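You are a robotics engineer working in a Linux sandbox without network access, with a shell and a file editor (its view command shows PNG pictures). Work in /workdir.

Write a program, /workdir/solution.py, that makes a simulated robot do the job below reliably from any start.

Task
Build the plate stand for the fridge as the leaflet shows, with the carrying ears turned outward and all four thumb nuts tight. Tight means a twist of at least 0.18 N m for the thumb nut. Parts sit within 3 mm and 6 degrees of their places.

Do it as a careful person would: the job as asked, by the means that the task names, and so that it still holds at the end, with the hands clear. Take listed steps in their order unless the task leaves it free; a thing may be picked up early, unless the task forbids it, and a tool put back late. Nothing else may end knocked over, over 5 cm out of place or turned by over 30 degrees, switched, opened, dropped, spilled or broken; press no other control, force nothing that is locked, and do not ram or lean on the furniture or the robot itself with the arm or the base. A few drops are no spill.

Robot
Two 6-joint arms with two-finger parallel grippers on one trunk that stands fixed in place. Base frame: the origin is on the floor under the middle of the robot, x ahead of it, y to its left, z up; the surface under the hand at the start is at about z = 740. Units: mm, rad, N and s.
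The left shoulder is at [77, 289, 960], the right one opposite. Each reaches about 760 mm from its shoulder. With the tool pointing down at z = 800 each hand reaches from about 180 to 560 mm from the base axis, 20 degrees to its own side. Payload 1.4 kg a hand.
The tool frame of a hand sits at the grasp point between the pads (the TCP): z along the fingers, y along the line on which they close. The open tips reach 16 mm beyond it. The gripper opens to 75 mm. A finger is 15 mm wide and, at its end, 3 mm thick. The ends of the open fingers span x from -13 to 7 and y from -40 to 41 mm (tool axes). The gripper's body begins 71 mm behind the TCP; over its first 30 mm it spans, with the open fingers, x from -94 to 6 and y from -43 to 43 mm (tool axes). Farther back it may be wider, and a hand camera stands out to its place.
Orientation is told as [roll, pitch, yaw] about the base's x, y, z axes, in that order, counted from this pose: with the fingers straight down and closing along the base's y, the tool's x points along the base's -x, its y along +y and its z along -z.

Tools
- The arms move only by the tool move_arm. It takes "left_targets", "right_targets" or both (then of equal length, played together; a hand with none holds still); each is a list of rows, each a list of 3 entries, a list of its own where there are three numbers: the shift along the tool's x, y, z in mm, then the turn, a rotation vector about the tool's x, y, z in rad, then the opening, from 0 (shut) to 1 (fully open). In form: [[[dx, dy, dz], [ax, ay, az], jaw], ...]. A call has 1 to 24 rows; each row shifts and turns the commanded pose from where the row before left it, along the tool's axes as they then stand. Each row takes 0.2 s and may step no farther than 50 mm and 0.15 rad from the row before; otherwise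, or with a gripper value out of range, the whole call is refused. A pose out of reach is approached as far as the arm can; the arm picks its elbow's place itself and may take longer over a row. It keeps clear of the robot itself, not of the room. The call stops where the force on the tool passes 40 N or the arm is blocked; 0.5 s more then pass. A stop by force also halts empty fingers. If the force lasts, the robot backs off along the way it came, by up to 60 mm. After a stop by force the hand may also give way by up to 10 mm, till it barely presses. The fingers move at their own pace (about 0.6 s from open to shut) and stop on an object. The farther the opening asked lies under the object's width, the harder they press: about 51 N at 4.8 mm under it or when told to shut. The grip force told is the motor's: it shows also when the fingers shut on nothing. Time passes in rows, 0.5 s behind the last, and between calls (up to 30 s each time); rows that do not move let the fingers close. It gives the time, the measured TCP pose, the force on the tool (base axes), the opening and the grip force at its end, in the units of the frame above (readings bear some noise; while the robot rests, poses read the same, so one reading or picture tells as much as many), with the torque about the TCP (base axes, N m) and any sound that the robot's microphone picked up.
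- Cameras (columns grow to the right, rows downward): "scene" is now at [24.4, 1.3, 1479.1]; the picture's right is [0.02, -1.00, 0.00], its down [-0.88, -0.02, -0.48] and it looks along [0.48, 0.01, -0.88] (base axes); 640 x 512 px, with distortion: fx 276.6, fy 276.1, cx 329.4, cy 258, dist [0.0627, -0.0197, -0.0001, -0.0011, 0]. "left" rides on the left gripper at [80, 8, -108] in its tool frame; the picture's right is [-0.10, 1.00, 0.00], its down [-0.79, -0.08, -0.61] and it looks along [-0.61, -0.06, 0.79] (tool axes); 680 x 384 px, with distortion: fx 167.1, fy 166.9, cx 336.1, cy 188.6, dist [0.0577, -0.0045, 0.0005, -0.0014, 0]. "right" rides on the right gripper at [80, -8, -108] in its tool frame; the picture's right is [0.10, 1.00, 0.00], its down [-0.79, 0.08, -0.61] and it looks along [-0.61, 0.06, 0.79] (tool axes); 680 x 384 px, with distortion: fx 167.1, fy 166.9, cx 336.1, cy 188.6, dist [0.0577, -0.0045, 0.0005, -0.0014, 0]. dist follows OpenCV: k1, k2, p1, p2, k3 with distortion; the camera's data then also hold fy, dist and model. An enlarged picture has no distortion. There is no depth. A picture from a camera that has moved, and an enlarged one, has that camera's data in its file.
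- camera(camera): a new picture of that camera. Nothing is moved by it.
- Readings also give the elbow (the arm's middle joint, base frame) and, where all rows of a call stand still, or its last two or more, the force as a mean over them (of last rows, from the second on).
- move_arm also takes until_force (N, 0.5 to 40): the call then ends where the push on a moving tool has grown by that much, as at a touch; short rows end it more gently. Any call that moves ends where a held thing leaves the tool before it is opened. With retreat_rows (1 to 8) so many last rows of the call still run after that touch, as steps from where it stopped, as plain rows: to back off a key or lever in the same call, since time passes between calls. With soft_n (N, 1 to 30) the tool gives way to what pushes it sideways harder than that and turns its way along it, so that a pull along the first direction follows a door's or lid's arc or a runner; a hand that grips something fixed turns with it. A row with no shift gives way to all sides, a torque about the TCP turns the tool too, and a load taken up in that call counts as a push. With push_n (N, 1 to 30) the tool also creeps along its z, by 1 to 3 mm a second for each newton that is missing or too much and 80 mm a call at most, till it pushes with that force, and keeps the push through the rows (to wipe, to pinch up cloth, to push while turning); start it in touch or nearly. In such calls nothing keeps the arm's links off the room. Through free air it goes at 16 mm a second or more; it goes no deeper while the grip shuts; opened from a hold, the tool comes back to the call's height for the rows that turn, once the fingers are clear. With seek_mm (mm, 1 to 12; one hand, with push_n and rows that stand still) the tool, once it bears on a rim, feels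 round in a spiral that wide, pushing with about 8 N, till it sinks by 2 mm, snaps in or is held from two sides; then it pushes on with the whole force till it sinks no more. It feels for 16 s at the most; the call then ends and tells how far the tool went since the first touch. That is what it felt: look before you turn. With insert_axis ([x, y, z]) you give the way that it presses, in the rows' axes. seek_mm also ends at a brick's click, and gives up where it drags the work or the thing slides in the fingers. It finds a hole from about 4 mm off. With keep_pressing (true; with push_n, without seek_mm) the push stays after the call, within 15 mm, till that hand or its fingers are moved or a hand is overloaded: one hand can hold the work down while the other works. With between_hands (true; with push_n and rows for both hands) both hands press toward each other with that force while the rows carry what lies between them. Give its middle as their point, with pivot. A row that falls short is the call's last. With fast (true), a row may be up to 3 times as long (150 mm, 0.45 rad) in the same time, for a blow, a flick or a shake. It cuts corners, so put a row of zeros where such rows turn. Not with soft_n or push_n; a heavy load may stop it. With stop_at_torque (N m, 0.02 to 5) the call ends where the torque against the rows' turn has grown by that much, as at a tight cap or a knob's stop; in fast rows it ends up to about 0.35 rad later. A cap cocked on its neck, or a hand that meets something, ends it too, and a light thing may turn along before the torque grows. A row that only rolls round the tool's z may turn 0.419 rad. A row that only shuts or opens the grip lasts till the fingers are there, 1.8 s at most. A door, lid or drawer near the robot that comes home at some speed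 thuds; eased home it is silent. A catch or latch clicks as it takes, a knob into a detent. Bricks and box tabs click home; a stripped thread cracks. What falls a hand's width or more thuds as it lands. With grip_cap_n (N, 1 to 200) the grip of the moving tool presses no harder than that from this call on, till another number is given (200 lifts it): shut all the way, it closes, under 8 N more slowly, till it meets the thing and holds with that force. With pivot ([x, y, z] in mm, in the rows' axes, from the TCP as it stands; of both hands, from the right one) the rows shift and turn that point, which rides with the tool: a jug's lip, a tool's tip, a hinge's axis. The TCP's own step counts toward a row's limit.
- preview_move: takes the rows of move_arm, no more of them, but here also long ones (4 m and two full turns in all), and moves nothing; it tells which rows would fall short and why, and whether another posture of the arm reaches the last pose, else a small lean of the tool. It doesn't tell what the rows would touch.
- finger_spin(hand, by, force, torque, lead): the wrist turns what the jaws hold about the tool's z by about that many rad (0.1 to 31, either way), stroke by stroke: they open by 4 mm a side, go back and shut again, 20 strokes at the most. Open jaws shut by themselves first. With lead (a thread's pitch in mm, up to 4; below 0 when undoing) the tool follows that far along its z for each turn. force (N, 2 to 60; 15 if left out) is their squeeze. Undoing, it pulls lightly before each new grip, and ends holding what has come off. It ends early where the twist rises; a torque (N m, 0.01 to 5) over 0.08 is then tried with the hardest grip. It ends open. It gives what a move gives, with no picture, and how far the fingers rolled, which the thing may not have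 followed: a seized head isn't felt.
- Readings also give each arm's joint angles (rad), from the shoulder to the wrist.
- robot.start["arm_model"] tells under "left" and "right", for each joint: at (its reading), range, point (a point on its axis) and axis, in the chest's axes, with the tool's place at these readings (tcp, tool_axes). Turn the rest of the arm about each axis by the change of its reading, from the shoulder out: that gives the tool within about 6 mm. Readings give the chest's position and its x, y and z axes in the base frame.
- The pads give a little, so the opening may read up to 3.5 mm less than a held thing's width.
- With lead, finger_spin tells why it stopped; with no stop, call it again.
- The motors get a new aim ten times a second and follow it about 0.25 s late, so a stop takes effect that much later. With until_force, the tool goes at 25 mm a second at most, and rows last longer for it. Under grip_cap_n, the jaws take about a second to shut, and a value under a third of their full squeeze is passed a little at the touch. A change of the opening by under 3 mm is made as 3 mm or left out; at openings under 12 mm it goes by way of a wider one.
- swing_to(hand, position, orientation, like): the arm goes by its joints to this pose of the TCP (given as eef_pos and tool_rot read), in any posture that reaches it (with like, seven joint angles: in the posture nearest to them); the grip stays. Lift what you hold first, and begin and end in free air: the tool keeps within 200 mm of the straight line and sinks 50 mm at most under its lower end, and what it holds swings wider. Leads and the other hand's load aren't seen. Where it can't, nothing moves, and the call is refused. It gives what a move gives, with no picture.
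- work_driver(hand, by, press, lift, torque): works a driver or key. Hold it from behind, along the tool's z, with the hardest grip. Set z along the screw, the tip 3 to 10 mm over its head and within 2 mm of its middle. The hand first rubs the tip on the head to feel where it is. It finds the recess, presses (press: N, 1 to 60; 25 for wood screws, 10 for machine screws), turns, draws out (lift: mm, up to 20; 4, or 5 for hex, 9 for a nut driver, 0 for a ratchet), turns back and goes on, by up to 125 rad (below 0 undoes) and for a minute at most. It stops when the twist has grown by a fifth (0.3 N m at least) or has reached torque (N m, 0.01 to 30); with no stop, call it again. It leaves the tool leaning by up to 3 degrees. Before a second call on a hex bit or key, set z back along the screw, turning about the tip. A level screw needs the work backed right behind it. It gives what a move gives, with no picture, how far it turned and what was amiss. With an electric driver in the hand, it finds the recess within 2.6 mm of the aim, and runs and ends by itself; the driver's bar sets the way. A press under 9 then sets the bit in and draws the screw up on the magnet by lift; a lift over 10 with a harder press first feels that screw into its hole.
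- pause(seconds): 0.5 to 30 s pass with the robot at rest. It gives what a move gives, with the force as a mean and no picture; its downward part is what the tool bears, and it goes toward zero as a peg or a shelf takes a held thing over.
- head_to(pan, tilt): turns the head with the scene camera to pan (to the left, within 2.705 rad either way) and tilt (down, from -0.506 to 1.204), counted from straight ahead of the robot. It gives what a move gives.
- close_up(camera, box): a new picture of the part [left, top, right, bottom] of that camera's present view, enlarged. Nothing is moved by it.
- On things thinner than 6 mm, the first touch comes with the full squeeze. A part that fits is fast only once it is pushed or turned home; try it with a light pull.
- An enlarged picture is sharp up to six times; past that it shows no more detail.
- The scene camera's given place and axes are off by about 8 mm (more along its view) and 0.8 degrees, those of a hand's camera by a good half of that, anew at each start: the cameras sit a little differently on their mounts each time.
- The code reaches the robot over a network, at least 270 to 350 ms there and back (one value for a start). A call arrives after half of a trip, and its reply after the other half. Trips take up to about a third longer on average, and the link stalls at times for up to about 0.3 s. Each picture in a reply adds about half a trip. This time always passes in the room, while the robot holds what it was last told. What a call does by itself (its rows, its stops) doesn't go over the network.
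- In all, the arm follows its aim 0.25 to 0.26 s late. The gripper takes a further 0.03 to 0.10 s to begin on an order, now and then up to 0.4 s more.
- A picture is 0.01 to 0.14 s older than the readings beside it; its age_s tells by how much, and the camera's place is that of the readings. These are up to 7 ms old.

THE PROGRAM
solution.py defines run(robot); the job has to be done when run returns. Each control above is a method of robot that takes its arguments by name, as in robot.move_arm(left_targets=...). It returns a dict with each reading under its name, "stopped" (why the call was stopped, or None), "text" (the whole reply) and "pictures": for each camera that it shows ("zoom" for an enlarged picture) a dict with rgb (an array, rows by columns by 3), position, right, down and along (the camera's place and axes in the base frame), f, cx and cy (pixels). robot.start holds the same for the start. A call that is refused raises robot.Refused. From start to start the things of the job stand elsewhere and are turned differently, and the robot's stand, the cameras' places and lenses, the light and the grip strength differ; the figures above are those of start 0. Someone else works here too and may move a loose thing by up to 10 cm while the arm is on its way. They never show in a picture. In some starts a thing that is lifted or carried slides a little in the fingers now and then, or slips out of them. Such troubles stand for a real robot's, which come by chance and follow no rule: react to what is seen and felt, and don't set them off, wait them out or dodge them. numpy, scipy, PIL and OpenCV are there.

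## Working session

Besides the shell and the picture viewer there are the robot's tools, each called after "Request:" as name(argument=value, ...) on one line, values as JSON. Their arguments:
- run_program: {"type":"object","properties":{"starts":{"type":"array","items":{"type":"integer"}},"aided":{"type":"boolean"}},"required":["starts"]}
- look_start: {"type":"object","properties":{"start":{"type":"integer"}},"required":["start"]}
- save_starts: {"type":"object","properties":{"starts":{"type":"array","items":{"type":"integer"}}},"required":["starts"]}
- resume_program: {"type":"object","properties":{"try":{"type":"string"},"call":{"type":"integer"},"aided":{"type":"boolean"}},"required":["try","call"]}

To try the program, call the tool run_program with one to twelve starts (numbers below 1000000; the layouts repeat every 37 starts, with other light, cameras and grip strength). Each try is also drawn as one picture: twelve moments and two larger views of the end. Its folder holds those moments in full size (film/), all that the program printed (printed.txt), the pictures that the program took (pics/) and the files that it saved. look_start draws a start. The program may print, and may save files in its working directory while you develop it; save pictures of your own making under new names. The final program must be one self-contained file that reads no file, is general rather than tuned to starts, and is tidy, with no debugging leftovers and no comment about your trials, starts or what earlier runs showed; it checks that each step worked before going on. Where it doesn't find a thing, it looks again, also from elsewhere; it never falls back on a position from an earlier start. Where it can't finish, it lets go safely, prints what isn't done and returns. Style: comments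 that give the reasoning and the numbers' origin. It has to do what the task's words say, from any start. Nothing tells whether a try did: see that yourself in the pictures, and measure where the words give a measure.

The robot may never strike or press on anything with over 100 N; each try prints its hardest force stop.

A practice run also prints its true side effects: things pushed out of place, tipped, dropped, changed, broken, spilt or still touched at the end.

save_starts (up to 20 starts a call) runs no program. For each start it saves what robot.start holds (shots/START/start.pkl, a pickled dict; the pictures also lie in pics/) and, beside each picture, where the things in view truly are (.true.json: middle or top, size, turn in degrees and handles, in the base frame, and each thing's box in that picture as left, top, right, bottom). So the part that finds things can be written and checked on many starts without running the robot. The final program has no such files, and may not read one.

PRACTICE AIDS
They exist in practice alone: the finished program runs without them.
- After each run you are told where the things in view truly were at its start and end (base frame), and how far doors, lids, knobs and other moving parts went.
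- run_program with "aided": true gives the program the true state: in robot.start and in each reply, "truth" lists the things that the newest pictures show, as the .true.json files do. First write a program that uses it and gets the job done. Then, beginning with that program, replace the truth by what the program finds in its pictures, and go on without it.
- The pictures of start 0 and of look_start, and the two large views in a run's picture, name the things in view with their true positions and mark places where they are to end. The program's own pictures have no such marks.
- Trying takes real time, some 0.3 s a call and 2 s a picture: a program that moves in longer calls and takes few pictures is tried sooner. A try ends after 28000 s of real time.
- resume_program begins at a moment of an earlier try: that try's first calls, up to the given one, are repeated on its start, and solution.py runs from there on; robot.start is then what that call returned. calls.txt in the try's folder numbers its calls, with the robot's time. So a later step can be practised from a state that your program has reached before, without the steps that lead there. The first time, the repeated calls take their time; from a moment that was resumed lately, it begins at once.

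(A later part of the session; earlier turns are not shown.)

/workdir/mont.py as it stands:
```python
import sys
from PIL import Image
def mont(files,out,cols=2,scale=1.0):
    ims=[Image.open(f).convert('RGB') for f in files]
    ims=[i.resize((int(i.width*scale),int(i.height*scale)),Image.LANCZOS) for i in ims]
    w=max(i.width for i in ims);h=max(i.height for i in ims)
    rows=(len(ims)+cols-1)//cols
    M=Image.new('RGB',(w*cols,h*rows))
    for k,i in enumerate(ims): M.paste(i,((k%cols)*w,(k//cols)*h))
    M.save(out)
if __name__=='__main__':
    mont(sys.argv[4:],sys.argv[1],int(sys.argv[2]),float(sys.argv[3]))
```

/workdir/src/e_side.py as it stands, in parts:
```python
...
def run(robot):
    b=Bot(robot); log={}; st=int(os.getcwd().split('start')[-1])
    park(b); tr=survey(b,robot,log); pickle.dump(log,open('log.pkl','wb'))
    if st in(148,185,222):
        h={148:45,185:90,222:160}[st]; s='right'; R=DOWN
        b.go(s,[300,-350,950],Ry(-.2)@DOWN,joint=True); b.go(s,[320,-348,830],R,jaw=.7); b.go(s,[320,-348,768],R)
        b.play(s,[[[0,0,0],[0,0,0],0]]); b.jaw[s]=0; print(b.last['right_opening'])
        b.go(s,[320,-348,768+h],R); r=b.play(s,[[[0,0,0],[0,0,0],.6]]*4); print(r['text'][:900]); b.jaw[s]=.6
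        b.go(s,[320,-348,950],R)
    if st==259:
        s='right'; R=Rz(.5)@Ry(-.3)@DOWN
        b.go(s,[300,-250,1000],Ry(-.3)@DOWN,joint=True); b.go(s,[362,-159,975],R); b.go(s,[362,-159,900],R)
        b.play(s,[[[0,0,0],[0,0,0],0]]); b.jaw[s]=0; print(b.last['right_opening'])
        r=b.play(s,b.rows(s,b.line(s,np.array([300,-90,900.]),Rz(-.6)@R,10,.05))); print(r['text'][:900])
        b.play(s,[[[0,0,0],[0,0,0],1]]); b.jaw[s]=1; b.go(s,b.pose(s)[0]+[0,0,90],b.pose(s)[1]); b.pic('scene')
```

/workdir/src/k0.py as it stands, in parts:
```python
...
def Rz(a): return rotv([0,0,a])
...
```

Request:
run_program(starts=[148,185,222,259], aided=true)

```text
start 148: the program ran to its end; ended at 24 s after 16 calls; force stops 0; side effects: none; picture: runs/007_start148/film.png
truly, at the start (base frame, mm): plate stand base middle [407.0, -39.0, 836.0], turned -90.0 degrees; plate ring middle [320.0, -292.0, 755.0], turned -95.0 degrees; plate bar middle [404.0, 295.0, 762.0], turned -84.0 degrees; plate bar middle [458.0, 301.0, 762.0], turned -84.0 degrees; plate bar middle [512.0, 306.0, 762.0], turned -84.0 degrees; plate bar middle [635.0, 358.0, 754.0], turned 70.0 degrees; carrying ear middle [302.0, 352.0, 764.0], turned -120.0 degrees; carrying ear middle [309.0, 187.0, 764.0], turned -62.0 degrees; short sleeve middle [610.0, -200.0, 769.0], turned 52.0 degrees; long sleeve middle [535.0, -253.0, 787.0], turned -93.0 degrees; short sleeve middle [521.0, -180.0, 748.0], turned -5.0 degrees; long sleeve middle [532.0, -307.0, 787.0], turned -93.0 degrees; long sleeve middle [529.0, -361.0, 787.0], turned -93.0 degrees; short sleeve middle [489.0, -418.0, 777.0], turned 34.0 degrees; long sleeve middle [526.0, -415.0, 787.0], turned -93.0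 degrees; thumb nut middle [425.0, -274.0, 755.0], turned -82.0 degrees
truly, at the end (base frame, mm): plate stand base middle [407.0, -39.0, 836.0], turned -90.0 degrees; plate ring middle [319.0, -290.0, 755.0], turned -104.0 degrees; plate bar middle [404.0, 295.0, 762.0], turned -84.0 degrees; plate bar middle [458.0, 301.0, 762.0], turned -84.0 degrees; plate bar middle [512.0, 306.0, 762.0], turned -84.0 degrees; plate bar middle [635.0, 358.0, 754.0], turned 70.0 degrees; carrying ear middle [302.0, 352.0, 764.0], turned -120.0 degrees; carrying ear middle [309.0, 187.0, 764.0], turned -62.0 degrees; short sleeve middle [610.0, -200.0, 769.0], turned 52.0 degrees; long sleeve middle [535.0, -253.0, 787.0], turned -93.0 degrees; short sleeve middle [521.0, -180.0, 748.0], turned -5.0 degrees; long sleeve middle [532.0, -307.0, 787.0], turned -93.0 degrees; short sleeve middle [645.0, -364.0, 769.0], turned -12.0 degrees; long sleeve middle [529.0, -361.0, 787.0], turned -93.0 degrees; short sleeve middle [489.0, -418.0, 777.0], turned 34.0 degrees; long sleeve middle [526.0, -415.0, 787.0], turned -93.0 degrees
6.8
time: 22.4
left_eef_pos: [324.9, 400.8, 1168.4]
left_tool_rot: [-0.063, -1.108, 0.363]
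left_contact_force: [0.5, -0.2, -0.1]
left_mean force: [0.58, 0.05, 0.8]
left_wrist_torque: [-0.02, -0.02, 0.02]
left_opening: 74.9
left_gripper_force: 0.0
left_joint angles: [-0.431, -0.581, 0.0, 1.831, 0.785, 1.449, -0.03]
left_elbow: [-53.9, 248.0, 1181.1]
right_eef_pos: [314.1, -347.0, 805.4]
right_tool_rot: [0.003, 0.021, 0.0]
right_contact_force: [-0.6, 0.1, -1.6]
right_mean force: [-0.47, -0.26, -1.31]
right_wrist_torque: [0.0, -0.02, 0.02]
right_opening: 44.7
right_gripper_force: 0.1
right_joint angles: [-0.157, 0.363, 0.0, 2.147, 0.654, 1.571, -0.155]
right_elbow: [171.9, -318.1, 1206.9]
right joints allow a turn about the tool's z of: [2.269, -1.92]
chest position: [-0.1, -0.1, 960.0]
chest axes: [[1.0, 0.0, 0.0], [0.0, 1.0, 0.0], [0.0, 0.0, 1.0]]
head pan, tilt: [0.0, 1.03]

start 185: the program ran to its end; ended at 25 s after 16 calls; force stops 0; side effects: none; picture: runs/007_start185/film.png
truly, at the start (base frame, mm): plate stand base middle [407.0, -39.0, 836.0], turned -90.0 degrees; plate ring middle [320.0, -292.0, 755.0], turned -95.0 degrees; plate bar middle [404.0, 295.0, 762.0], turned -84.0 degrees; plate bar middle [458.0, 301.0, 762.0], turned -84.0 degrees; plate bar middle [512.0, 306.0, 762.0], turned -84.0 degrees; plate bar middle [635.0, 358.0, 754.0], turned 70.0 degrees; carrying ear middle [302.0, 352.0, 764.0], turned -120.0 degrees; carrying ear middle [309.0, 187.0, 764.0], turned -62.0 degrees; short sleeve middle [610.0, -200.0, 769.0], turned 52.0 degrees; long sleeve middle [535.0, -253.0, 787.0], turned -93.0 degrees; short sleeve middle [521.0, -180.0, 748.0], turned -5.0 degrees; long sleeve middle [532.0, -307.0, 787.0], turned -93.0 degrees; short sleeve middle [645.0, -364.0, 769.0], turned -12.0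 degrees; long sleeve middle [529.0, -361.0, 787.0], turned -93.0 degrees; short sleeve middle [489.0, -418.0, 777.0], turned 34.0 degrees; long sleeve middle [526.0, -415.0, 787.0], turned -93.0 degrees
truly, at the end (base frame, mm): plate stand base middle [407.0, -39.0, 836.0], turned -90.0 degrees; plate ring middle [320.0, -289.0, 755.0], turned -89.0 degrees; plate bar middle [404.0, 295.0, 762.0], turned -84.0 degrees; plate bar middle [458.0, 301.0, 762.0], turned -84.0 degrees; plate bar middle [512.0, 306.0, 762.0], turned -84.0 degrees; plate bar middle [635.0, 358.0, 754.0], turned 70.0 degrees; carrying ear middle [302.0, 352.0, 764.0], turned -120.0 degrees; carrying ear middle [309.0, 187.0, 764.0], turned -62.0 degrees; short sleeve middle [610.0, -200.0, 769.0], turned 52.0 degrees; long sleeve middle [535.0, -253.0, 787.0], turned -93.0 degrees; short sleeve middle [521.0, -180.0, 748.0], turned -5.0 degrees; long sleeve middle [532.0, -307.0, 787.0], turned -93.0 degrees; short sleeve middle [645.0, -364.0, 769.0], turned -12.0 degrees; long sleeve middle [529.0, -361.0, 787.0], turned -93.0 degrees; short sleeve middle [489.0, -418.0, 777.0], turned 34.0 degrees; long sleeve middle [526.0, -415.0, 787.0], turned -93.0 degrees
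7.5
time: 23.0
left_eef_pos: [327.4, 401.0, 1167.7]
left_tool_rot: [-0.075, -1.108, 0.371]
left_contact_force: [0.9, 0.9, 0.7]
left_mean force: [0.63, -0.08, 1.16]
left_wrist_torque: [-0.05, 0.04, 0.0]
left_opening: 75.0
left_gripper_force: 0.0
left_joint angles: [-0.431, -0.574, 0.0, 1.833, 0.778, 1.443, -0.026]
left_elbow: [-51.8, 247.9, 1182.1]
right_eef_pos: [314.6, -347.2, 847.7]
right_tool_rot: [-0.002, 0.024, 0.002]
right_contact_force: [1.8, 0.2, -2.1]
right_mean force: [0.49, 0.15, -1.25]
right_wrist_torque: [-0.02, -0.04, -0.01]
right_opening: 45.5
right_gripper_force: 0.0
right_joint angles: [-0.154, 0.269, 0.0, 2.072, 0.824, 1.576, -0.155]
right_elbow: [149.0, -313.8, 1213.8]
right joints allow a turn about the tool's z of: [2.269, -1.92]
chest position: [-0.1, -0.0, 959.9]
chest axes: [[1.0, 0.0, 0.0], [0.0, 1.0, 0.0], [0.0, 0.0, 1.0]]
head pan, tilt: [0.002, 1.03]

start 222: the program ran to its end; ended at 25 s after 16 calls; force stops 0; side effects: none; picture: runs/007_start222/film.png
truly, at the start (base frame, mm): plate stand base middle [407.0, -39.0, 836.0], turned -90.0 degrees; plate ring middle [320.0, -292.0, 755.0], turned -95.0 degrees; plate bar middle [404.0, 295.0, 762.0], turned -84.0 degrees; plate bar middle [458.0, 301.0, 762.0], turned -84.0 degrees; plate bar middle [512.0, 306.0, 762.0], turned -84.0 degrees; plate bar middle [635.0, 358.0, 754.0], turned 70.0 degrees; carrying ear middle [302.0, 352.0, 764.0], turned -120.0 degrees; carrying ear middle [309.0, 187.0, 764.0], turned -62.0 degrees; short sleeve middle [610.0, -200.0, 769.0], turned 52.0 degrees; long sleeve middle [535.0, -253.0, 787.0], turned -93.0 degrees; short sleeve middle [521.0, -180.0, 748.0], turned -5.0 degrees; long sleeve middle [532.0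, -307.0, 787.0], turned -93.0 degrees; short sleeve middle [645.0, -364.0, 769.0], turned -12.0 degrees; long sleeve middle [529.0, -361.0, 787.0], turned -93.0 degrees; short sleeve middle [489.0, -418.0, 777.0], turned 34.0 degrees; long sleeve middle [526.0, -415.0, 787.0], turned -93.0 degrees
truly, at the end (base frame, mm): plate stand base middle [407.0, -39.0, 836.0], turned -90.0 degrees; plate ring middle [324.0, -290.0, 755.0], turned -102.0 degrees; plate bar middle [404.0, 295.0, 762.0], turned -84.0 degrees; plate bar middle [458.0, 301.0, 762.0], turned -84.0 degrees; plate bar middle [512.0, 306.0, 762.0], turned -84.0 degrees; plate bar middle [635.0, 358.0, 754.0], turned 70.0 degrees; carrying ear middle [302.0, 352.0, 764.0], turned -120.0 degrees; carrying ear middle [309.0, 187.0, 764.0], turned -62.0 degrees; short sleeve middle [610.0, -200.0, 769.0], turned 52.0 degrees; long sleeve middle [535.0, -253.0, 787.0], turned -93.0 degrees; short sleeve middle [521.0, -180.0, 748.0], turned -5.0 degrees; long sleeve middle [532.0, -307.0, 787.0], turned -93.0 degrees; short sleeve middle [645.0, -364.0, 769.0], turned -12.0 degrees; long sleeve middle [529.0, -361.0, 787.0], turned -93.0 degrees; short sleeve middle [489.0, -418.0, 777.0], turned 34.0 degrees; long sleeve middle [526.0, -415.0, 787.0], turned -93.0 degrees
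6.7
time: 23.3
left_eef_pos: [325.4, 399.9, 1168.2]
left_tool_rot: [-0.042, -1.102, 0.34]
left_contact_force: [-0.3, -0.5, 0.5]
left_mean force: [0.39, 0.02, 1.13]
left_wrist_torque: [-0.03, 0.02, 0.03]
left_opening: 75.0
left_gripper_force: 0.0
left_joint angles: [-0.421, -0.576, 0.0, 1.824, 0.794, 1.457, -0.037]
left_elbow: [-53.0, 249.0, 1181.1]
right_eef_pos: [318.8, -348.1, 918.3]
right_tool_rot: [0.0, 0.026, -0.004]
right_contact_force: [0.1, -0.5, -1.4]
right_mean force: [0.1, 0.51, -1.12]
right_wrist_torque: [0.0, -0.05, -0.04]
right_opening: 44.6
right_gripper_force: 0.1
right_joint angles: [-0.155, 0.183, 0.0, 1.876, 1.107, 1.574, -0.152]
right_elbow: [126.9, -311.1, 1220.0]
right joints allow a turn about the tool's z of: [2.269, -1.92]
chest position: [0.1, 0.0, 959.9]
chest axes: [[1.0, 0.0, 0.0], [0.0, 1.0, 0.0], [0.0, 0.0, 1.0]]
head pan, tilt: [0.0, 1.031]
heard: thud

start 259: the program ran to its end; ended at 27 s after 17 calls; force stops 0; side effects: none; picture: runs/007_start259/film.png
truly, at the start (base frame, mm): plate stand base middle [407.0, -39.0, 836.0], turned -90.0 degrees; plate ring middle [321.0, -292.0, 755.0], turned -95.0 degrees; plate bar middle [404.0, 295.0, 762.0], turned -84.0 degrees; plate bar middle [458.0, 301.0, 762.0], turned -84.0 degrees; plate bar middle [512.0, 307.0, 762.0], turned -84.0 degrees; plate bar middle [635.0, 358.0, 754.0], turned 70.0 degrees; carrying ear middle [302.0, 352.0, 764.0], turned -120.0 degrees; carrying ear middle [309.0, 187.0, 764.0], turned -62.0 degrees; short sleeve middle [610.0, -199.0, 769.0], turned 52.0 degrees; long sleeve middle [535.0, -253.0, 787.0], turned -93.0 degrees; short sleeve middle [521.0, -180.0, 748.0], turned -5.0 degrees; long sleeve middle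 [532.0, -307.0, 787.0], turned -93.0 degrees; short sleeve middle [645.0, -363.0, 769.0], turned -12.0 degrees; long sleeve middle [529.0, -361.0, 787.0], turned -93.0 degrees; short sleeve middle [489.0, -418.0, 777.0], turned 34.0 degrees; long sleeve middle [526.0, -415.0, 787.0], turned -93.0 degrees
truly, at the end (base frame, mm): plate stand base middle [385.0, -8.0, 836.0], turned -105.0 degrees; plate ring middle [321.0, -292.0, 755.0], turned -95.0 degrees; plate bar middle [404.0, 295.0, 762.0], turned -84.0 degrees; plate bar middle [458.0, 301.0, 762.0], turned -84.0 degrees; plate bar middle [512.0, 307.0, 762.0], turned -84.0 degrees; plate bar middle [635.0, 358.0, 754.0], turned 70.0 degrees; carrying ear middle [302.0, 352.0, 764.0], turned -120.0 degrees; carrying ear middle [309.0, 187.0, 764.0], turned -62.0 degrees; short sleeve middle [610.0, -199.0, 769.0], turned 52.0 degrees; long sleeve middle [535.0, -253.0, 787.0], turned -93.0 degrees; short sleeve middle [521.0, -180.0, 748.0], turned -5.0 degrees; long sleeve middle [532.0, -307.0, 787.0], turned -93.0 degrees; short sleeve middle [645.0, -363.0, 769.0], turned -12.0 degrees; long sleeve middle [529.0, -361.0, 787.0], turned -93.0 degrees; short sleeve middle [489.0, -418.0, 777.0], turned 34.0 degrees; long sleeve middle [526.0, -415.0, 787.0], turned -93.0 degrees
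7.7
time: 23.6
left_eef_pos: [324.8, 398.9, 1169.9]
left_tool_rot: [-0.033, -1.105, 0.335]
left_contact_force: [0.2, -0.4, 1.3]
left_wrist_torque: [-0.04, 0.03, 0.01]
left_opening: 74.9
left_gripper_force: 0.0
left_joint angles: [-0.412, -0.578, 0.0, 1.817, 0.799, 1.468, -0.035]
left_elbow: [-54.1, 250.1, 1181.0]
right_eef_pos: [312.3, -107.7, 907.5]
right_tool_rot: [-0.049, -0.352, -0.084]
right_contact_force: [0.2, -7.5, 9.5]
right_wrist_torque: [0.42, -0.02, 0.13]
right_opening: 7.7
right_gripper_force: 50.8
right_joint angles: [0.705, 0.126, 0.0, 1.97, 0.827, 1.854, 0.766]
right_elbow: [100.9, -264.9, 1221.9]
right joints allow a turn about the tool's z of: [1.222, -2.967]
chest position: [-0.1, -0.2, 960.0]
chest axes: [[1.0, 0.0, 0.0], [0.0, 1.0, 0.0002], [0.0, -0.0002, 1.0]]
head pan, tilt: [0.002, 1.031]
```

```bash
cd /workdir; python3 - <<'E'
s=open('src/e_side.py').read()
s=s.replace("st==259","st==296").replace("np.array([300,-90,900.]),Rz(-.6)@R,10,.05))); print(r['text'][:900])","np.array([275,-130,900.]),Rz(.75)@R,5,.03)))").replace("; print(b.last['right_opening'])","")
open('src/e_side.py','w').write(s)
E
cat src/k0.py src/m0.py src/v0.py src/e_side.py > solution.py
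```

```text
(no output)
```

Request:
run_program(starts=[296,10,11,12,13,14,15,16,17,18,19], aided=true)

```text
start 296: the program ran to its end; ended at 29 s after 18 calls; force stops 0; side effects: none; picture: runs/008_start296/film.png
truly, at the start (base frame, mm): plate stand base middle [407.0, -39.0, 836.0], turned -90.0 degrees; plate ring middle [320.0, -292.0, 755.0], turned -95.0 degrees; plate bar middle [404.0, 295.0, 762.0], turned -84.0 degrees; plate bar middle [458.0, 301.0, 762.0], turned -84.0 degrees; plate bar middle [512.0, 306.0, 762.0], turned -84.0 degrees; plate bar middle [635.0, 358.0, 754.0], turned 70.0 degrees; carrying ear middle [302.0, 352.0, 764.0], turned -120.0 degrees; carrying ear middle [309.0, 187.0, 764.0], turned -62.0 degrees; short sleeve middle [610.0, -200.0, 769.0], turned 52.0 degrees; long sleeve middle [535.0, -253.0, 787.0], turned -93.0 degrees; short sleeve middle [521.0, -180.0, 748.0], turned -5.0 degrees; long sleeve middle [532.0, -307.0, 787.0], turned -93.0 degrees; short sleeve middle [645.0, -364.0, 769.0], turned -12.0 degrees; long sleeve middle [529.0, -361.0, 787.0], turned -93.0 degrees; short sleeve middle [489.0, -418.0, 777.0], turned 34.0 degrees; long sleeve middle [526.0, -415.0, 787.0], turned -93.0 degrees
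truly, at the end (base frame, mm): plate stand base middle [378.0, -48.0, 836.0], turned -103.0 degrees; plate ring middle [320.0, -292.0, 755.0], turned -95.0 degrees; plate bar middle [404.0, 295.0, 762.0], turned -84.0 degrees; plate bar middle [458.0, 301.0, 762.0], turned -84.0 degrees; plate bar middle [512.0, 306.0, 762.0], turned -84.0 degrees; plate bar middle [635.0, 358.0, 754.0], turned 70.0 degrees; carrying ear middle [302.0, 352.0, 764.0], turned -120.0 degrees; carrying ear middle [309.0, 187.0, 764.0], turned -62.0 degrees; short sleeve middle [610.0, -200.0, 769.0], turned 52.0 degrees; long sleeve middle [535.0, -253.0, 787.0], turned -93.0 degrees; short sleeve middle [521.0, -180.0, 748.0], turned -5.0 degrees; long sleeve middle [532.0, -307.0, 787.0], turned -93.0 degrees; short sleeve middle [645.0, -364.0, 769.0], turned -12.0 degrees; long sleeve middle [529.0, -361.0, 787.0], turned -93.0 degrees; short sleeve middle [489.0, -418.0, 777.0], turned 34.0 degrees; long sleeve middle [526.0, -415.0, 787.0], turned -93.0 degrees

start 10: the program ran to its end; ended at 13 s after 9 calls; force stops 0; side effects: none; picture: runs/008_start10/film.png
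truly, at the start (base frame, mm): plate stand base middle [426.0, -54.0, 836.0], turned 16.0 degrees; plate ring middle [295.0, -389.0, 755.0], turned 86.0 degrees; plate bar middle [378.0, 299.0, 762.0], turned -93.0 degrees; plate bar middle [432.0, 296.0, 762.0], turned -93.0 degrees; plate bar middle [486.0, 294.0, 762.0], turned -93.0 degrees; plate bar middle [566.0, 276.0, 757.0], turned -83.0 degrees; carrying ear middle [296.0, 376.0, 764.0], turned -93.0 degrees; carrying ear middle [288.0, 232.0, 764.0], turned -93.0 degrees; short sleeve middle [665.0, -281.0, 769.0], turned 180.0 degrees; long sleeve middle [535.0, -249.0, 787.0], turned -90.0 degrees; short sleeve middle [571.0, -196.0, 769.0], turned -57.0 degrees; long sleeve middle [535.0, -303.0, 787.0], turned -90.0 degrees; short sleeve middle [672.0, -411.0, 769.0], turned -51.0 degrees; long sleeve middle [535.0, -357.0, 787.0], turned -90.0 degrees; short sleeve middle [498.0, -354.0, 777.0], turned -124.0 degrees; long sleeve middle [535.0, -411.0, 787.0], turned -90.0 degrees
truly, at the end (base frame, mm): plate stand base middle [426.0, -54.0, 836.0], turned 16.0 degrees; plate ring middle [295.0, -389.0, 755.0], turned 86.0 degrees; plate bar middle [378.0, 299.0, 762.0], turned -93.0 degrees; plate bar middle [432.0, 296.0, 762.0], turned -93.0 degrees; plate bar middle [486.0, 294.0, 762.0], turned -93.0 degrees; plate bar middle [566.0, 276.0, 757.0], turned -83.0 degrees; carrying ear middle [296.0, 376.0, 764.0], turned -93.0 degrees; carrying ear middle [288.0, 232.0, 764.0], turned -93.0 degrees; short sleeve middle [665.0, -281.0, 769.0], turned 180.0 degrees; long sleeve middle [535.0, -249.0, 787.0], turned -90.0 degrees; short sleeve middle [571.0, -196.0, 769.0], turned -57.0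 degrees; long sleeve middle [535.0, -303.0, 787.0], turned -90.0 degrees; short sleeve middle [672.0, -411.0, 769.0], turned -51.0 degrees; long sleeve middle [535.0, -357.0, 787.0], turned -90.0 degrees; short sleeve middle [498.0, -354.0, 777.0], turned -124.0 degrees; long sleeve middle [535.0, -411.0, 787.0], turned -90.0 degrees

start 11: the program ran to its end; ended at 12 s after 9 calls; force stops 0; side effects: none; picture: runs/008_start11/film.png
truly, at the start (base frame, mm): plate stand base middle [346.0, 106.0, 836.0], turned -166.0 degrees; plate ring middle [237.0, -199.0, 755.0], turned 93.0 degrees; plate bar middle [338.0, 472.0, 762.0], turned -89.0 degrees; plate bar middle [400.0, 437.0, 762.0], turned -88.0 degrees; plate bar middle [454.0, 440.0, 762.0], turned -88.0 degrees; plate bar middle [508.0, 442.0, 762.0], turned -88.0 degrees; carrying ear middle [241.0, 498.0, 764.0], turned 110.0 degrees; carrying ear middle [256.0, 336.0, 764.0], turned 46.0 degrees; short sleeve middle [609.0, -163.0, 769.0], turned 43.0 degrees; long sleeve middle [486.0, -104.0, 787.0], turned -92.0 degrees; short sleeve middle [457.0, -35.0, 748.0], turned -2.0 degrees; long sleeve middle [484.0, -158.0, 787.0], turned -92.0 degrees; short sleeve middle [422.0, -210.0, 777.0], turned -92.0 degrees; long sleeve middle [482.0, -212.0, 787.0], turned -92.0 degrees; short sleeve middle [550.0, -203.0, 769.0], turned 148.0 degrees; long sleeve middle [480.0, -266.0, 787.0], turned -92.0 degrees
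truly, at the end (base frame, mm): plate stand base middle [346.0, 106.0, 836.0], turned -166.0 degrees; plate ring middle [237.0, -199.0, 755.0], turned 93.0 degrees; plate bar middle [338.0, 472.0, 762.0], turned -89.0 degrees; plate bar middle [400.0, 437.0, 762.0], turned -88.0 degrees; plate bar middle [454.0, 440.0, 762.0], turned -88.0 degrees; plate bar middle [508.0, 442.0, 762.0], turned -88.0 degrees; carrying ear middle [241.0, 498.0, 764.0], turned 110.0 degrees; carrying ear middle [256.0, 336.0, 764.0], turned 46.0 degrees; short sleeve middle [609.0, -163.0, 769.0], turned 43.0 degrees; long sleeve middle [486.0, -104.0, 787.0], turned -92.0 degrees; short sleeve middle [457.0, -35.0, 748.0], turned -2.0 degrees; long sleeve middle [484.0, -158.0, 787.0], turned -92.0 degrees; short sleeve middle [422.0, -210.0, 777.0], turned -92.0 degrees; long sleeve middle [482.0, -212.0, 787.0], turned -92.0 degrees; short sleeve middle [550.0, -203.0, 769.0], turned 148.0 degrees; long sleeve middle [480.0, -266.0, 787.0], turned -92.0 degrees

start 12: the program ran to its end; ended at 12 s after 9 calls; force stops 0; side effects: none; picture: runs/008_start12/film.png
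truly, at the start (base frame, mm): plate stand base middle [426.0, 50.0, 836.0], turned 4.0 degrees; plate ring middle [295.0, -239.0, 755.0], turned 145.0 degrees; plate bar middle [398.0, 374.0, 762.0], turned -71.0 degrees; plate bar middle [449.0, 392.0, 762.0], turned -71.0 degrees; plate bar middle [500.0, 410.0, 762.0], turned -71.0 degrees; plate bar middle [603.0, 460.0, 746.0], turned 107.0 degrees; carrying ear middle [296.0, 406.0, 764.0], turned 72.0 degrees; carrying ear middle [360.0, 241.0, 762.0], turned -105.0 degrees; short sleeve middle [562.0, -66.0, 769.0], turned -28.0 degrees; long sleeve middle [535.0, -149.0, 787.0], turned -90.0 degrees; short sleeve middle [489.0, -75.0, 769.0], turned 109.0 degrees; long sleeve middle [535.0, -203.0, 787.0], turned -90.0 degrees; short sleeve middle [475.0, -257.0, 777.0], turned -90.0 degrees; long sleeve middle [535.0, -257.0, 787.0], turned -90.0 degrees; short sleeve middle [664.0, -264.0, 769.0], turned 123.0 degrees; long sleeve middle [535.0, -311.0, 787.0], turned -90.0 degrees
truly, at the end (base frame, mm): plate stand base middle [426.0, 50.0, 836.0], turned 4.0 degrees; plate ring middle [295.0, -239.0, 755.0], turned 145.0 degrees; plate bar middle [398.0, 374.0, 762.0], turned -71.0 degrees; plate bar middle [449.0, 392.0, 762.0], turned -71.0 degrees; plate bar middle [500.0, 410.0, 762.0], turned -71.0 degrees; plate bar middle [603.0, 460.0, 746.0], turned 107.0 degrees; carrying ear middle [296.0, 406.0, 764.0], turned 72.0 degrees; carrying ear middle [360.0, 241.0, 762.0], turned -105.0 degrees; short sleeve middle [562.0, -66.0, 769.0], turned -28.0 degrees; long sleeve middle [535.0, -149.0, 787.0], turned -90.0 degrees; short sleeve middle [489.0, -75.0, 769.0], turned 109.0 degrees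; long sleeve middle [535.0, -203.0, 787.0], turned -90.0 degrees; short sleeve middle [475.0, -257.0, 777.0], turned -90.0 degrees; long sleeve middle [535.0, -257.0, 787.0], turned -90.0 degrees; short sleeve middle [664.0, -264.0, 769.0], turned 123.0 degrees; long sleeve middle [535.0, -311.0, 787.0], turned -90.0 degrees

start 13: the program ran to its end; ended at 12 s after 9 calls; force stops 0; side effects: none; picture: runs/008_start13/film.png
truly, at the start (base frame, mm): plate stand base middle [441.0, 54.0, 836.0], turned 162.0 degrees; plate ring middle [347.0, -223.0, 755.0], turned -2.0 degrees; plate bar middle [464.0, 387.0, 762.0], turned -85.0 degrees; plate bar middle [518.0, 391.0, 762.0], turned -85.0 degrees; plate bar middle [572.0, 396.0, 762.0], turned -85.0 degrees; plate bar middle [707.0, 449.0, 746.0], turned 120.0 degrees; carrying ear middle [393.0, 373.0, 764.0], turned -59.0 degrees; carrying ear middle [378.0, 223.0, 753.0], turned -157.0 degrees; short sleeve middle [656.0, -100.0, 769.0], turned -170.0 degrees; long sleeve middle [585.0, -149.0, 787.0], turned -90.0 degrees; short sleeve middle [636.0, -46.0, 769.0], turned 96.0 degrees; long sleeve middle [585.0, -203.0, 787.0], turned -90.0 degrees; short sleeve middle [544.0, -257.0, 777.0], turned -62.0 degrees; long sleeve middle [585.0, -257.0, 787.0], turned -90.0 degrees; short sleeve middle [525.0, -311.0, 777.0], turned -90.0 degrees; long sleeve middle [585.0, -311.0, 787.0], turned -90.0 degrees
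truly, at the end (base frame, mm): plate stand base middle [441.0, 54.0, 836.0], turned 162.0 degrees; plate ring middle [347.0, -223.0, 755.0], turned -2.0 degrees; plate bar middle [464.0, 387.0, 762.0], turned -85.0 degrees; plate bar middle [518.0, 391.0, 762.0], turned -85.0 degrees; plate bar middle [572.0, 396.0, 762.0], turned -85.0 degrees; plate bar middle [707.0, 449.0, 746.0], turned 120.0 degrees; carrying ear middle [393.0, 373.0, 764.0], turned -59.0 degrees; carrying ear middle [378.0, 223.0, 753.0], turned -157.0 degrees; short sleeve middle [656.0, -100.0, 769.0], turned -170.0 degrees; long sleeve middle [585.0, -149.0, 787.0], turned -90.0 degrees; short sleeve middle [636.0, -46.0, 769.0], turned 96.0 degrees; long sleeve middle [585.0, -203.0, 787.0], turned -90.0 degrees; short sleeve middle [544.0, -257.0, 777.0], turned -62.0 degrees; long sleeve middle [585.0, -257.0, 787.0], turned -90.0 degrees; short sleeve middle [525.0, -311.0, 777.0], turned -90.0 degrees; long sleeve middle [585.0, -311.0, 787.0], turned -90.0 degrees

start 14: the program ran to its end; ended at 12 s after 9 calls; force stops 0; side effects: none; picture: runs/008_start14/film.png
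truly, at the start (base frame, mm): plate stand base middle [411.0, -61.0, 836.0], turned -157.0 degrees; plate ring middle [257.0, -352.0, 755.0], turned -90.0 degrees; plate bar middle [324.0, 280.0, 762.0], turned -83.0 degrees; plate bar middle [378.0, 287.0, 762.0], turned -83.0 degrees; plate bar middle [431.0, 293.0, 762.0], turned -83.0 degrees; plate bar middle [485.0, 300.0, 762.0], turned -83.0 degrees; carrying ear middle [235.0, 308.0, 764.0], turned 167.0 degrees; carrying ear middle [229.0, 139.0, 758.0], turned 53.0 degrees; short sleeve middle [581.0, -281.0, 769.0], turned -109.0 degrees; long sleeve middle [486.0, -250.0, 787.0], turned -90.0 degrees; short sleeve middle [442.0, -187.0, 748.0], turned -179.0 degrees; long sleeve middle [486.0, -304.0, 787.0], turned -90.0 degrees; short sleeve middle [440.0, -340.0, 777.0], turned 111.0 degrees; long sleeve middle [487.0, -358.0, 787.0], turned -90.0 degrees; short sleeve middle [654.0, -386.0, 769.0], turned 16.0 degrees; long sleeve middle [487.0, -412.0, 787.0], turned -90.0 degrees
truly, at the end (base frame, mm): plate stand base middle [411.0, -61.0, 836.0], turned -157.0 degrees; plate ring middle [257.0, -352.0, 755.0], turned -90.0 degrees; plate bar middle [324.0, 280.0, 762.0], turned -83.0 degrees; plate bar middle [378.0, 287.0, 762.0], turned -83.0 degrees; plate bar middle [431.0, 293.0, 762.0], turned -83.0 degrees; plate bar middle [485.0, 300.0, 762.0], turned -83.0 degrees; carrying ear middle [235.0, 308.0, 764.0], turned 167.0 degrees; carrying ear middle [229.0, 139.0, 758.0], turned 53.0 degrees; short sleeve middle [581.0, -281.0, 769.0], turned -109.0 degrees; long sleeve middle [486.0, -250.0, 787.0], turned -90.0 degrees; short sleeve middle [442.0, -187.0, 748.0], turned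 -179.0 degrees; long sleeve middle [486.0, -304.0, 787.0], turned -90.0 degrees; short sleeve middle [440.0, -340.0, 777.0], turned 111.0 degrees; long sleeve middle [487.0, -358.0, 787.0], turned -90.0 degrees; short sleeve middle [654.0, -386.0, 769.0], turned 16.0 degrees; long sleeve middle [487.0, -412.0, 787.0], turned -90.0 degrees

start 15: the program ran to its end; ended at 13 s after 9 calls; force stops 0; side effects: none; picture: runs/008_start15/film.png
truly, at the start (base frame, mm): plate stand base middle [325.0, 78.0, 836.0], turned 78.0 degrees; plate ring middle [245.0, -272.0, 755.0], turned 161.0 degrees; plate bar middle [325.0, 390.0, 762.0], turned -87.0 degrees; plate bar middle [379.0, 392.0, 762.0], turned -87.0 degrees; plate bar middle [433.0, 395.0, 762.0], turned -87.0 degrees; plate bar middle [523.0, 405.0, 756.0], turned -98.0 degrees; carrying ear middle [262.0, 468.0, 764.0], turned -87.0 degrees; carrying ear middle [217.0, 305.0, 764.0], turned -130.0 degrees; short sleeve middle [507.0, -87.0, 769.0], turned 124.0 degrees; long sleeve middle [485.0, -149.0, 787.0], turned -90.0 degrees; short sleeve middle [567.0, -130.0, 769.0], turned 105.0 degrees; long sleeve middle [485.0, -203.0, 787.0], turned -90.0 degrees; long sleeve middle [485.0, -257.0, 787.0], turned -90.0 degrees; short sleeve middle [672.0, -170.0, 769.0], turned -128.0 degrees; long sleeve middle [485.0, -311.0, 787.0], turned -90.0 degrees; thumb nut middle [357.0, -309.0, 755.0], turned 83.0 degrees
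truly, at the end (base frame, mm): plate stand base middle [325.0, 78.0, 836.0], turned 78.0 degrees; plate ring middle [245.0, -272.0, 755.0], turned 161.0 degrees; plate bar middle [325.0, 390.0, 762.0], turned -87.0 degrees; plate bar middle [379.0, 392.0, 762.0], turned -87.0 degrees; plate bar middle [433.0, 395.0, 762.0], turned -87.0 degrees; plate bar middle [523.0, 405.0, 756.0], turned -98.0 degrees; carrying ear middle [262.0, 468.0, 764.0], turned -87.0 degrees; carrying ear middle [217.0, 305.0, 764.0], turned -130.0 degrees; short sleeve middle [507.0, -87.0, 769.0], turned 124.0 degrees; long sleeve middle [485.0, -149.0, 787.0], turned -90.0 degrees; short sleeve middle [567.0, -130.0, 769.0], turned 105.0 degrees; long sleeve middle [485.0, -203.0, 787.0], turned -90.0 degrees; short sleeve middle [628.0, -226.0, 769.0], turned -68.0 degrees; long sleeve middle [485.0, -257.0, 787.0], turned -90.0 degrees; short sleeve middle [672.0, -170.0, 769.0], turned -128.0 degrees; long sleeve middle [485.0, -311.0, 787.0], turned -90.0 degrees

start 16: the program ran to its end; ended at 12 s after 9 calls; force stops 0; side effects: none; picture: runs/008_start16/film.png
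truly, at the start (base frame, mm): plate stand base middle [318.0, -44.0, 836.0], turned 2.0 degrees; plate ring middle [250.0, -298.0, 755.0], turned -88.0 degrees; plate bar middle [344.0, 333.0, 762.0], turned -85.0 degrees; plate bar middle [397.0, 337.0, 762.0], turned -85.0 degrees; plate bar middle [451.0, 342.0, 762.0], turned -85.0 degrees; plate bar middle [548.0, 368.0, 750.0], turned 89.0 degrees; carrying ear middle [251.0, 348.0, 762.0], turned 148.0 degrees; carrying ear middle [272.0, 200.0, 760.0], turned 124.0 degrees; short sleeve middle [535.0, -205.0, 769.0], turned 167.0 degrees; long sleeve middle [477.0, -190.0, 787.0], turned -88.0 degrees; short sleeve middle [530.0, -129.0, 769.0], turned 177.0 degrees; long sleeve middle [478.0, -244.0, 787.0], turned -88.0 degrees; short sleeve middle [523.0, -311.0, 769.0], turned -156.0 degrees; long sleeve middle [480.0, -298.0, 787.0], turned -88.0 degrees; short sleeve middle [653.0, -279.0, 769.0], turned 40.0 degrees; long sleeve middle [481.0, -352.0, 787.0], turned -88.0 degrees
truly, at the end (base frame, mm): plate stand base middle [318.0, -44.0, 836.0], turned 2.0 degrees; plate ring middle [250.0, -298.0, 755.0], turned -88.0 degrees; plate bar middle [344.0, 333.0, 762.0], turned -85.0 degrees; plate bar middle [397.0, 337.0, 762.0], turned -85.0 degrees; plate bar middle [451.0, 342.0, 762.0], turned -85.0 degrees; plate bar middle [548.0, 368.0, 750.0], turned 89.0 degrees; carrying ear middle [251.0, 348.0, 762.0], turned 148.0 degrees; carrying ear middle [272.0, 200.0, 760.0], turned 124.0 degrees; short sleeve middle [535.0, -205.0, 769.0], turned 167.0 degrees; long sleeve middle [477.0, -190.0, 787.0], turned -88.0 degrees; short sleeve middle [530.0, -129.0, 769.0], turned 177.0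 degrees; long sleeve middle [478.0, -244.0, 787.0], turned -88.0 degrees; short sleeve middle [523.0, -311.0, 769.0], turned -156.0 degrees; long sleeve middle [480.0, -298.0, 787.0], turned -88.0 degrees; short sleeve middle [653.0, -279.0, 769.0], turned 40.0 degrees; long sleeve middle [481.0, -352.0, 787.0], turned -88.0 degrees

start 17: the program ran to its end; ended at 12 s after 9 calls; force stops 0; side effects: none; picture: runs/008_start17/film.png
truly, at the start (base frame, mm): plate stand base middle [414.0, 71.0, 836.0], turned -10.0 degrees; plate ring middle [335.0, -235.0, 755.0], turned 1.0 degrees; plate bar middle [384.0, 414.0, 762.0], turned -78.0 degrees; plate bar middle [437.0, 426.0, 762.0], turned -78.0 degrees; plate bar middle [490.0, 437.0, 762.0], turned -78.0 degrees; plate bar middle [543.0, 449.0, 762.0], turned -78.0 degrees; carrying ear middle [285.0, 467.0, 764.0], turned -78.0 degrees; carrying ear middle [305.0, 305.0, 763.0], turned 131.0 degrees; short sleeve middle [586.0, -175.0, 769.0], turned -103.0 degrees; long sleeve middle [535.0, -149.0, 787.0], turned -90.0 degrees; short sleeve middle [475.0, -203.0, 777.0], turned -90.0 degrees; long sleeve middle [535.0, -203.0, 787.0], turned -90.0 degrees; short sleeve middle [593.0, -220.0, 769.0], turned -46.0 degrees; long sleeve middle [535.0, -257.0, 787.0], turned -90.0 degrees; short sleeve middle [501.0, -240.0, 777.0], turned -55.0 degrees; long sleeve middle [535.0, -311.0, 787.0], turned -90.0 degrees
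truly, at the end (base frame, mm): plate stand base middle [414.0, 71.0, 836.0], turned -10.0 degrees; plate ring middle [335.0, -235.0, 755.0], turned 1.0 degrees; plate bar middle [384.0, 414.0, 762.0], turned -78.0 degrees; plate bar middle [437.0, 426.0, 762.0], turned -78.0 degrees; plate bar middle [490.0, 437.0, 762.0], turned -78.0 degrees; plate bar middle [543.0, 449.0, 762.0], turned -78.0 degrees; carrying ear middle [285.0, 467.0, 764.0], turned -78.0 degrees; carrying ear middle [305.0, 305.0, 763.0], turned 131.0 degrees; short sleeve middle [586.0, -175.0, 769.0], turned -103.0 degrees; long sleeve middle [535.0, -149.0, 787.0], turned -90.0 degrees; short sleeve middle [475.0, -203.0, 777.0], turned -90.0 degrees; long sleeve middle [535.0, -203.0, 787.0], turned -90.0 degrees; short sleeve middle [593.0, -220.0, 769.0], turned -46.0 degrees; long sleeve middle [535.0, -257.0, 787.0], turned -90.0 degrees; short sleeve middle [501.0, -240.0, 777.0], turned -55.0 degrees; long sleeve middle [535.0, -311.0, 787.0], turned -90.0 degrees

start 18: the program ran to its end; ended at 12 s after 9 calls; force stops 0; side effects: none; picture: runs/008_start18/film.png
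truly, at the start (base frame, mm): plate stand base middle [424.0, 77.0, 836.0], turned -47.0 degrees; plate ring middle [250.0, -321.0, 755.0], turned 114.0 degrees; plate bar middle [313.0, 413.0, 762.0], turned -92.0 degrees; plate bar middle [367.0, 411.0, 762.0], turned -92.0 degrees; plate bar middle [421.0, 409.0, 762.0], turned -92.0 degrees; plate bar middle [475.0, 408.0, 762.0], turned -92.0 degrees; carrying ear middle [235.0, 466.0, 764.0], turned -56.0 degrees; carrying ear middle [214.0, 336.0, 764.0], turned 133.0 degrees; short sleeve middle [424.0, -126.0, 777.0], turned 128.0 degrees; long sleeve middle [485.0, -149.0, 787.0], turned -90.0 degrees; short sleeve middle [541.0, -192.0, 769.0], turned 14.0 degrees; long sleeve middle [485.0, -203.0, 787.0], turned -90.0 degrees; short sleeve middle [626.0, -240.0, 769.0], turned 35.0 degrees; long sleeve middle [485.0, -257.0, 787.0], turned -90.0 degrees; short sleeve middle [562.0, -287.0, 769.0], turned 88.0 degrees; long sleeve middle [485.0, -311.0, 787.0], turned -90.0 degrees
truly, at the end (base frame, mm): plate stand base middle [424.0, 77.0, 836.0], turned -47.0 degrees; plate ring middle [250.0, -321.0, 755.0], turned 114.0 degrees; plate bar middle [313.0, 413.0, 762.0], turned -92.0 degrees; plate bar middle [367.0, 411.0, 762.0], turned -92.0 degrees; plate bar middle [421.0, 409.0, 762.0], turned -92.0 degrees; plate bar middle [475.0, 408.0, 762.0], turned -92.0 degrees; carrying ear middle [235.0, 466.0, 764.0], turned -56.0 degrees; carrying ear middle [214.0, 336.0, 764.0], turned 133.0 degrees; short sleeve middle [424.0, -126.0, 777.0], turned 128.0 degrees; long sleeve middle [485.0, -149.0, 787.0], turned -90.0 degrees; short sleeve middle [541.0, -192.0, 769.0], turned 14.0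 degrees; long sleeve middle [485.0, -203.0, 787.0], turned -90.0 degrees; short sleeve middle [626.0, -240.0, 769.0], turned 35.0 degrees; long sleeve middle [485.0, -257.0, 787.0], turned -90.0 degrees; short sleeve middle [562.0, -287.0, 769.0], turned 88.0 degrees; long sleeve middle [485.0, -311.0, 787.0], turned -90.0 degrees

start 19: the program ran to its end; ended at 12 s after 9 calls; force stops 0; side effects: none; picture: runs/008_start19/film.png
truly, at the start (base frame, mm): plate stand base middle [324.0, 112.0, 836.0], turned 3.0 degrees; plate ring middle [255.0, -200.0, 755.0], turned -90.0 degrees; plate bar middle [320.0, 445.0, 762.0], turned -93.0 degrees; plate bar middle [374.0, 442.0, 762.0], turned -93.0 degrees; plate bar middle [480.0, 506.0, 761.0], turned 79.0 degrees; plate bar middle [555.0, 463.0, 746.0], turned 88.0 degrees; carrying ear middle [238.0, 522.0, 764.0], turned -93.0 degrees; carrying ear middle [210.0, 304.0, 754.0], turned 2.0 degrees; short sleeve middle [453.0, -84.0, 777.0], turned 85.0 degrees; long sleeve middle [485.0, -99.0, 787.0], turned -90.0 degrees; short sleeve middle [426.0, 3.0, 769.0], turned -62.0 degrees; long sleeve middle [485.0, -153.0, 787.0], turned -90.0 degrees; short sleeve middle [563.0, -219.0, 769.0], turned -104.0 degrees; long sleeve middle [485.0, -207.0, 787.0], turned -90.0 degrees; short sleeve middle [425.0, -261.0, 777.0], turned -90.0 degrees; long sleeve middle [485.0, -261.0, 787.0], turned -90.0 degrees
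truly, at the end (base frame, mm): plate stand base middle [324.0, 112.0, 836.0], turned 3.0 degrees; plate ring middle [255.0, -200.0, 755.0], turned -90.0 degrees; plate bar middle [320.0, 445.0, 762.0], turned -93.0 degrees; plate bar middle [374.0, 442.0, 762.0], turned -93.0 degrees; plate bar middle [480.0, 506.0, 761.0], turned 79.0 degrees; plate bar middle [555.0, 463.0, 746.0], turned 88.0 degrees; carrying ear middle [238.0, 522.0, 764.0], turned -93.0 degrees; carrying ear middle [210.0, 304.0, 754.0], turned 2.0 degrees; short sleeve middle [453.0, -84.0, 777.0], turned 85.0 degrees; long sleeve middle [485.0, -99.0, 787.0], turned -90.0 degrees; short sleeve middle [426.0, 3.0, 769.0], turned -62.0 degrees; long sleeve middle [485.0, -153.0, 787.0], turned -90.0 degrees; short sleeve middle [563.0, -219.0, 769.0], turned -104.0 degrees; long sleeve middle [485.0, -207.0, 787.0], turned -90.0 degrees; short sleeve middle [425.0, -261.0, 777.0], turned -90.0 degrees; long sleeve middle [485.0, -261.0, 787.0], turned -90.0 degrees
```

```bash
cd /workdir; cat runs/008_start296/calls.txt | cut -c1-260 | tail -9; cat runs/008_start296/printed.txt; ls runs/008_start296/film
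```

```text
10 14.4 s move_arm
11 16.2 s move_arm
12 17.5 s move_arm
13 18.9 s move_arm
14 24.6 s move_arm
15 25.6 s move_arm
16 27.0 s move_arm
17 28.4 s move_arm
18 28.8 s camera
00_0s.png
01_6s.png
02_6s.png
03_10s.png
04_10s.png
05_16s.png
06_16s.png
07_25s.png
08_25s.png
09_29s.png
10_29s.png
11_29s.png
```

View /workdir/runs/008_start296/film.png

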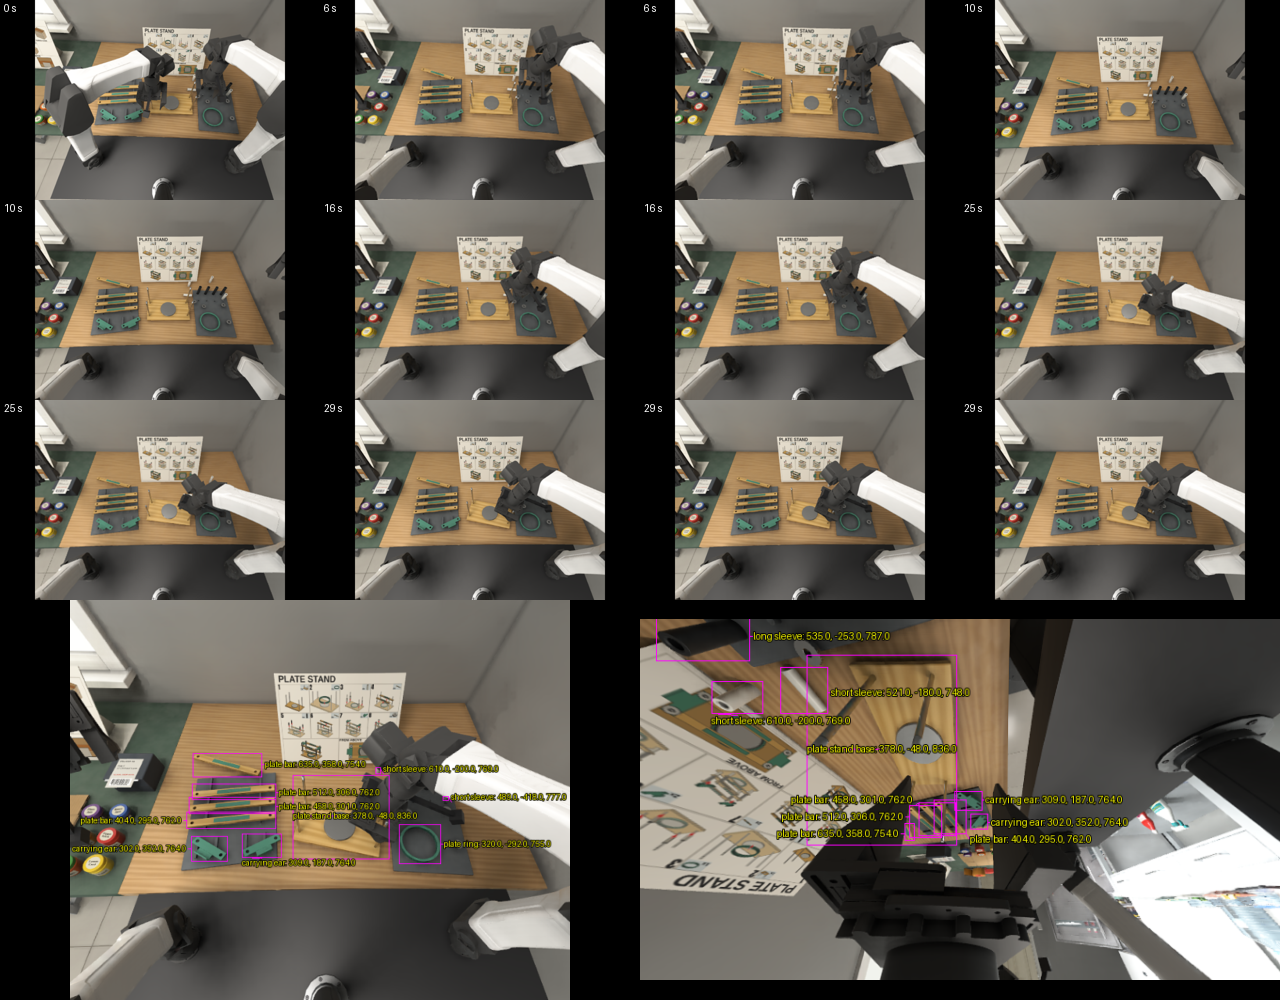

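```bash
cd /workdir; cat > t_load.py <<'E'
import json,glob
from PIL import Image
def loadpic(f):
    j=json.load(open(f[:-4]+'.json')); return j
E
python3 - <<'E'
import json,glob
f=sorted(glob.glob('/workdir/runs/004_start1/pics/*'));print(f)
print(open(f[-2]).read())
E
python3 mont.py tmp/a.png 3 1.0 runs/008_start13/pics/*zoom.png runs/008_start14/pics/*zoom.png runs/008_start19/pics/*zoom.png
```

```text
['/workdir/runs/004_start1/pics/000_left.json', '/workdir/runs/004_start1/pics/000_left.png', '/workdir/runs/004_start1/pics/000_right.json', '/workdir/runs/004_start1/pics/000_right.png', '/workdir/runs/004_start1/pics/000_scene.json', '/workdir/runs/004_start1/pics/000_scene.png', '/workdir/runs/004_start1/pics/007_scene.json', '/workdir/runs/004_start1/pics/007_scene.png', '/workdir/runs/004_start1/pics/008_zoom.json', '/workdir/runs/004_start1/pics/008_zoom.png', '/workdir/runs/004_start1/pics/009_zoom.json', '/workdir/runs/004_start1/pics/009_zoom.png', '/workdir/runs/004_start1/pics/010_zoom.json', '/workdir/runs/004_start1/pics/010_zoom.png']
{"position": [27.1, 0.0, 1481.6], "right": [0.0001, -1.0, 0.0], "down": [-0.8577, -0.0001, -0.5141], "along": [0.5141, 0.0001, -0.8577], "f": 766.2, "cx": 25.8, "cy": 256.1, "age_s": 0.025}
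```

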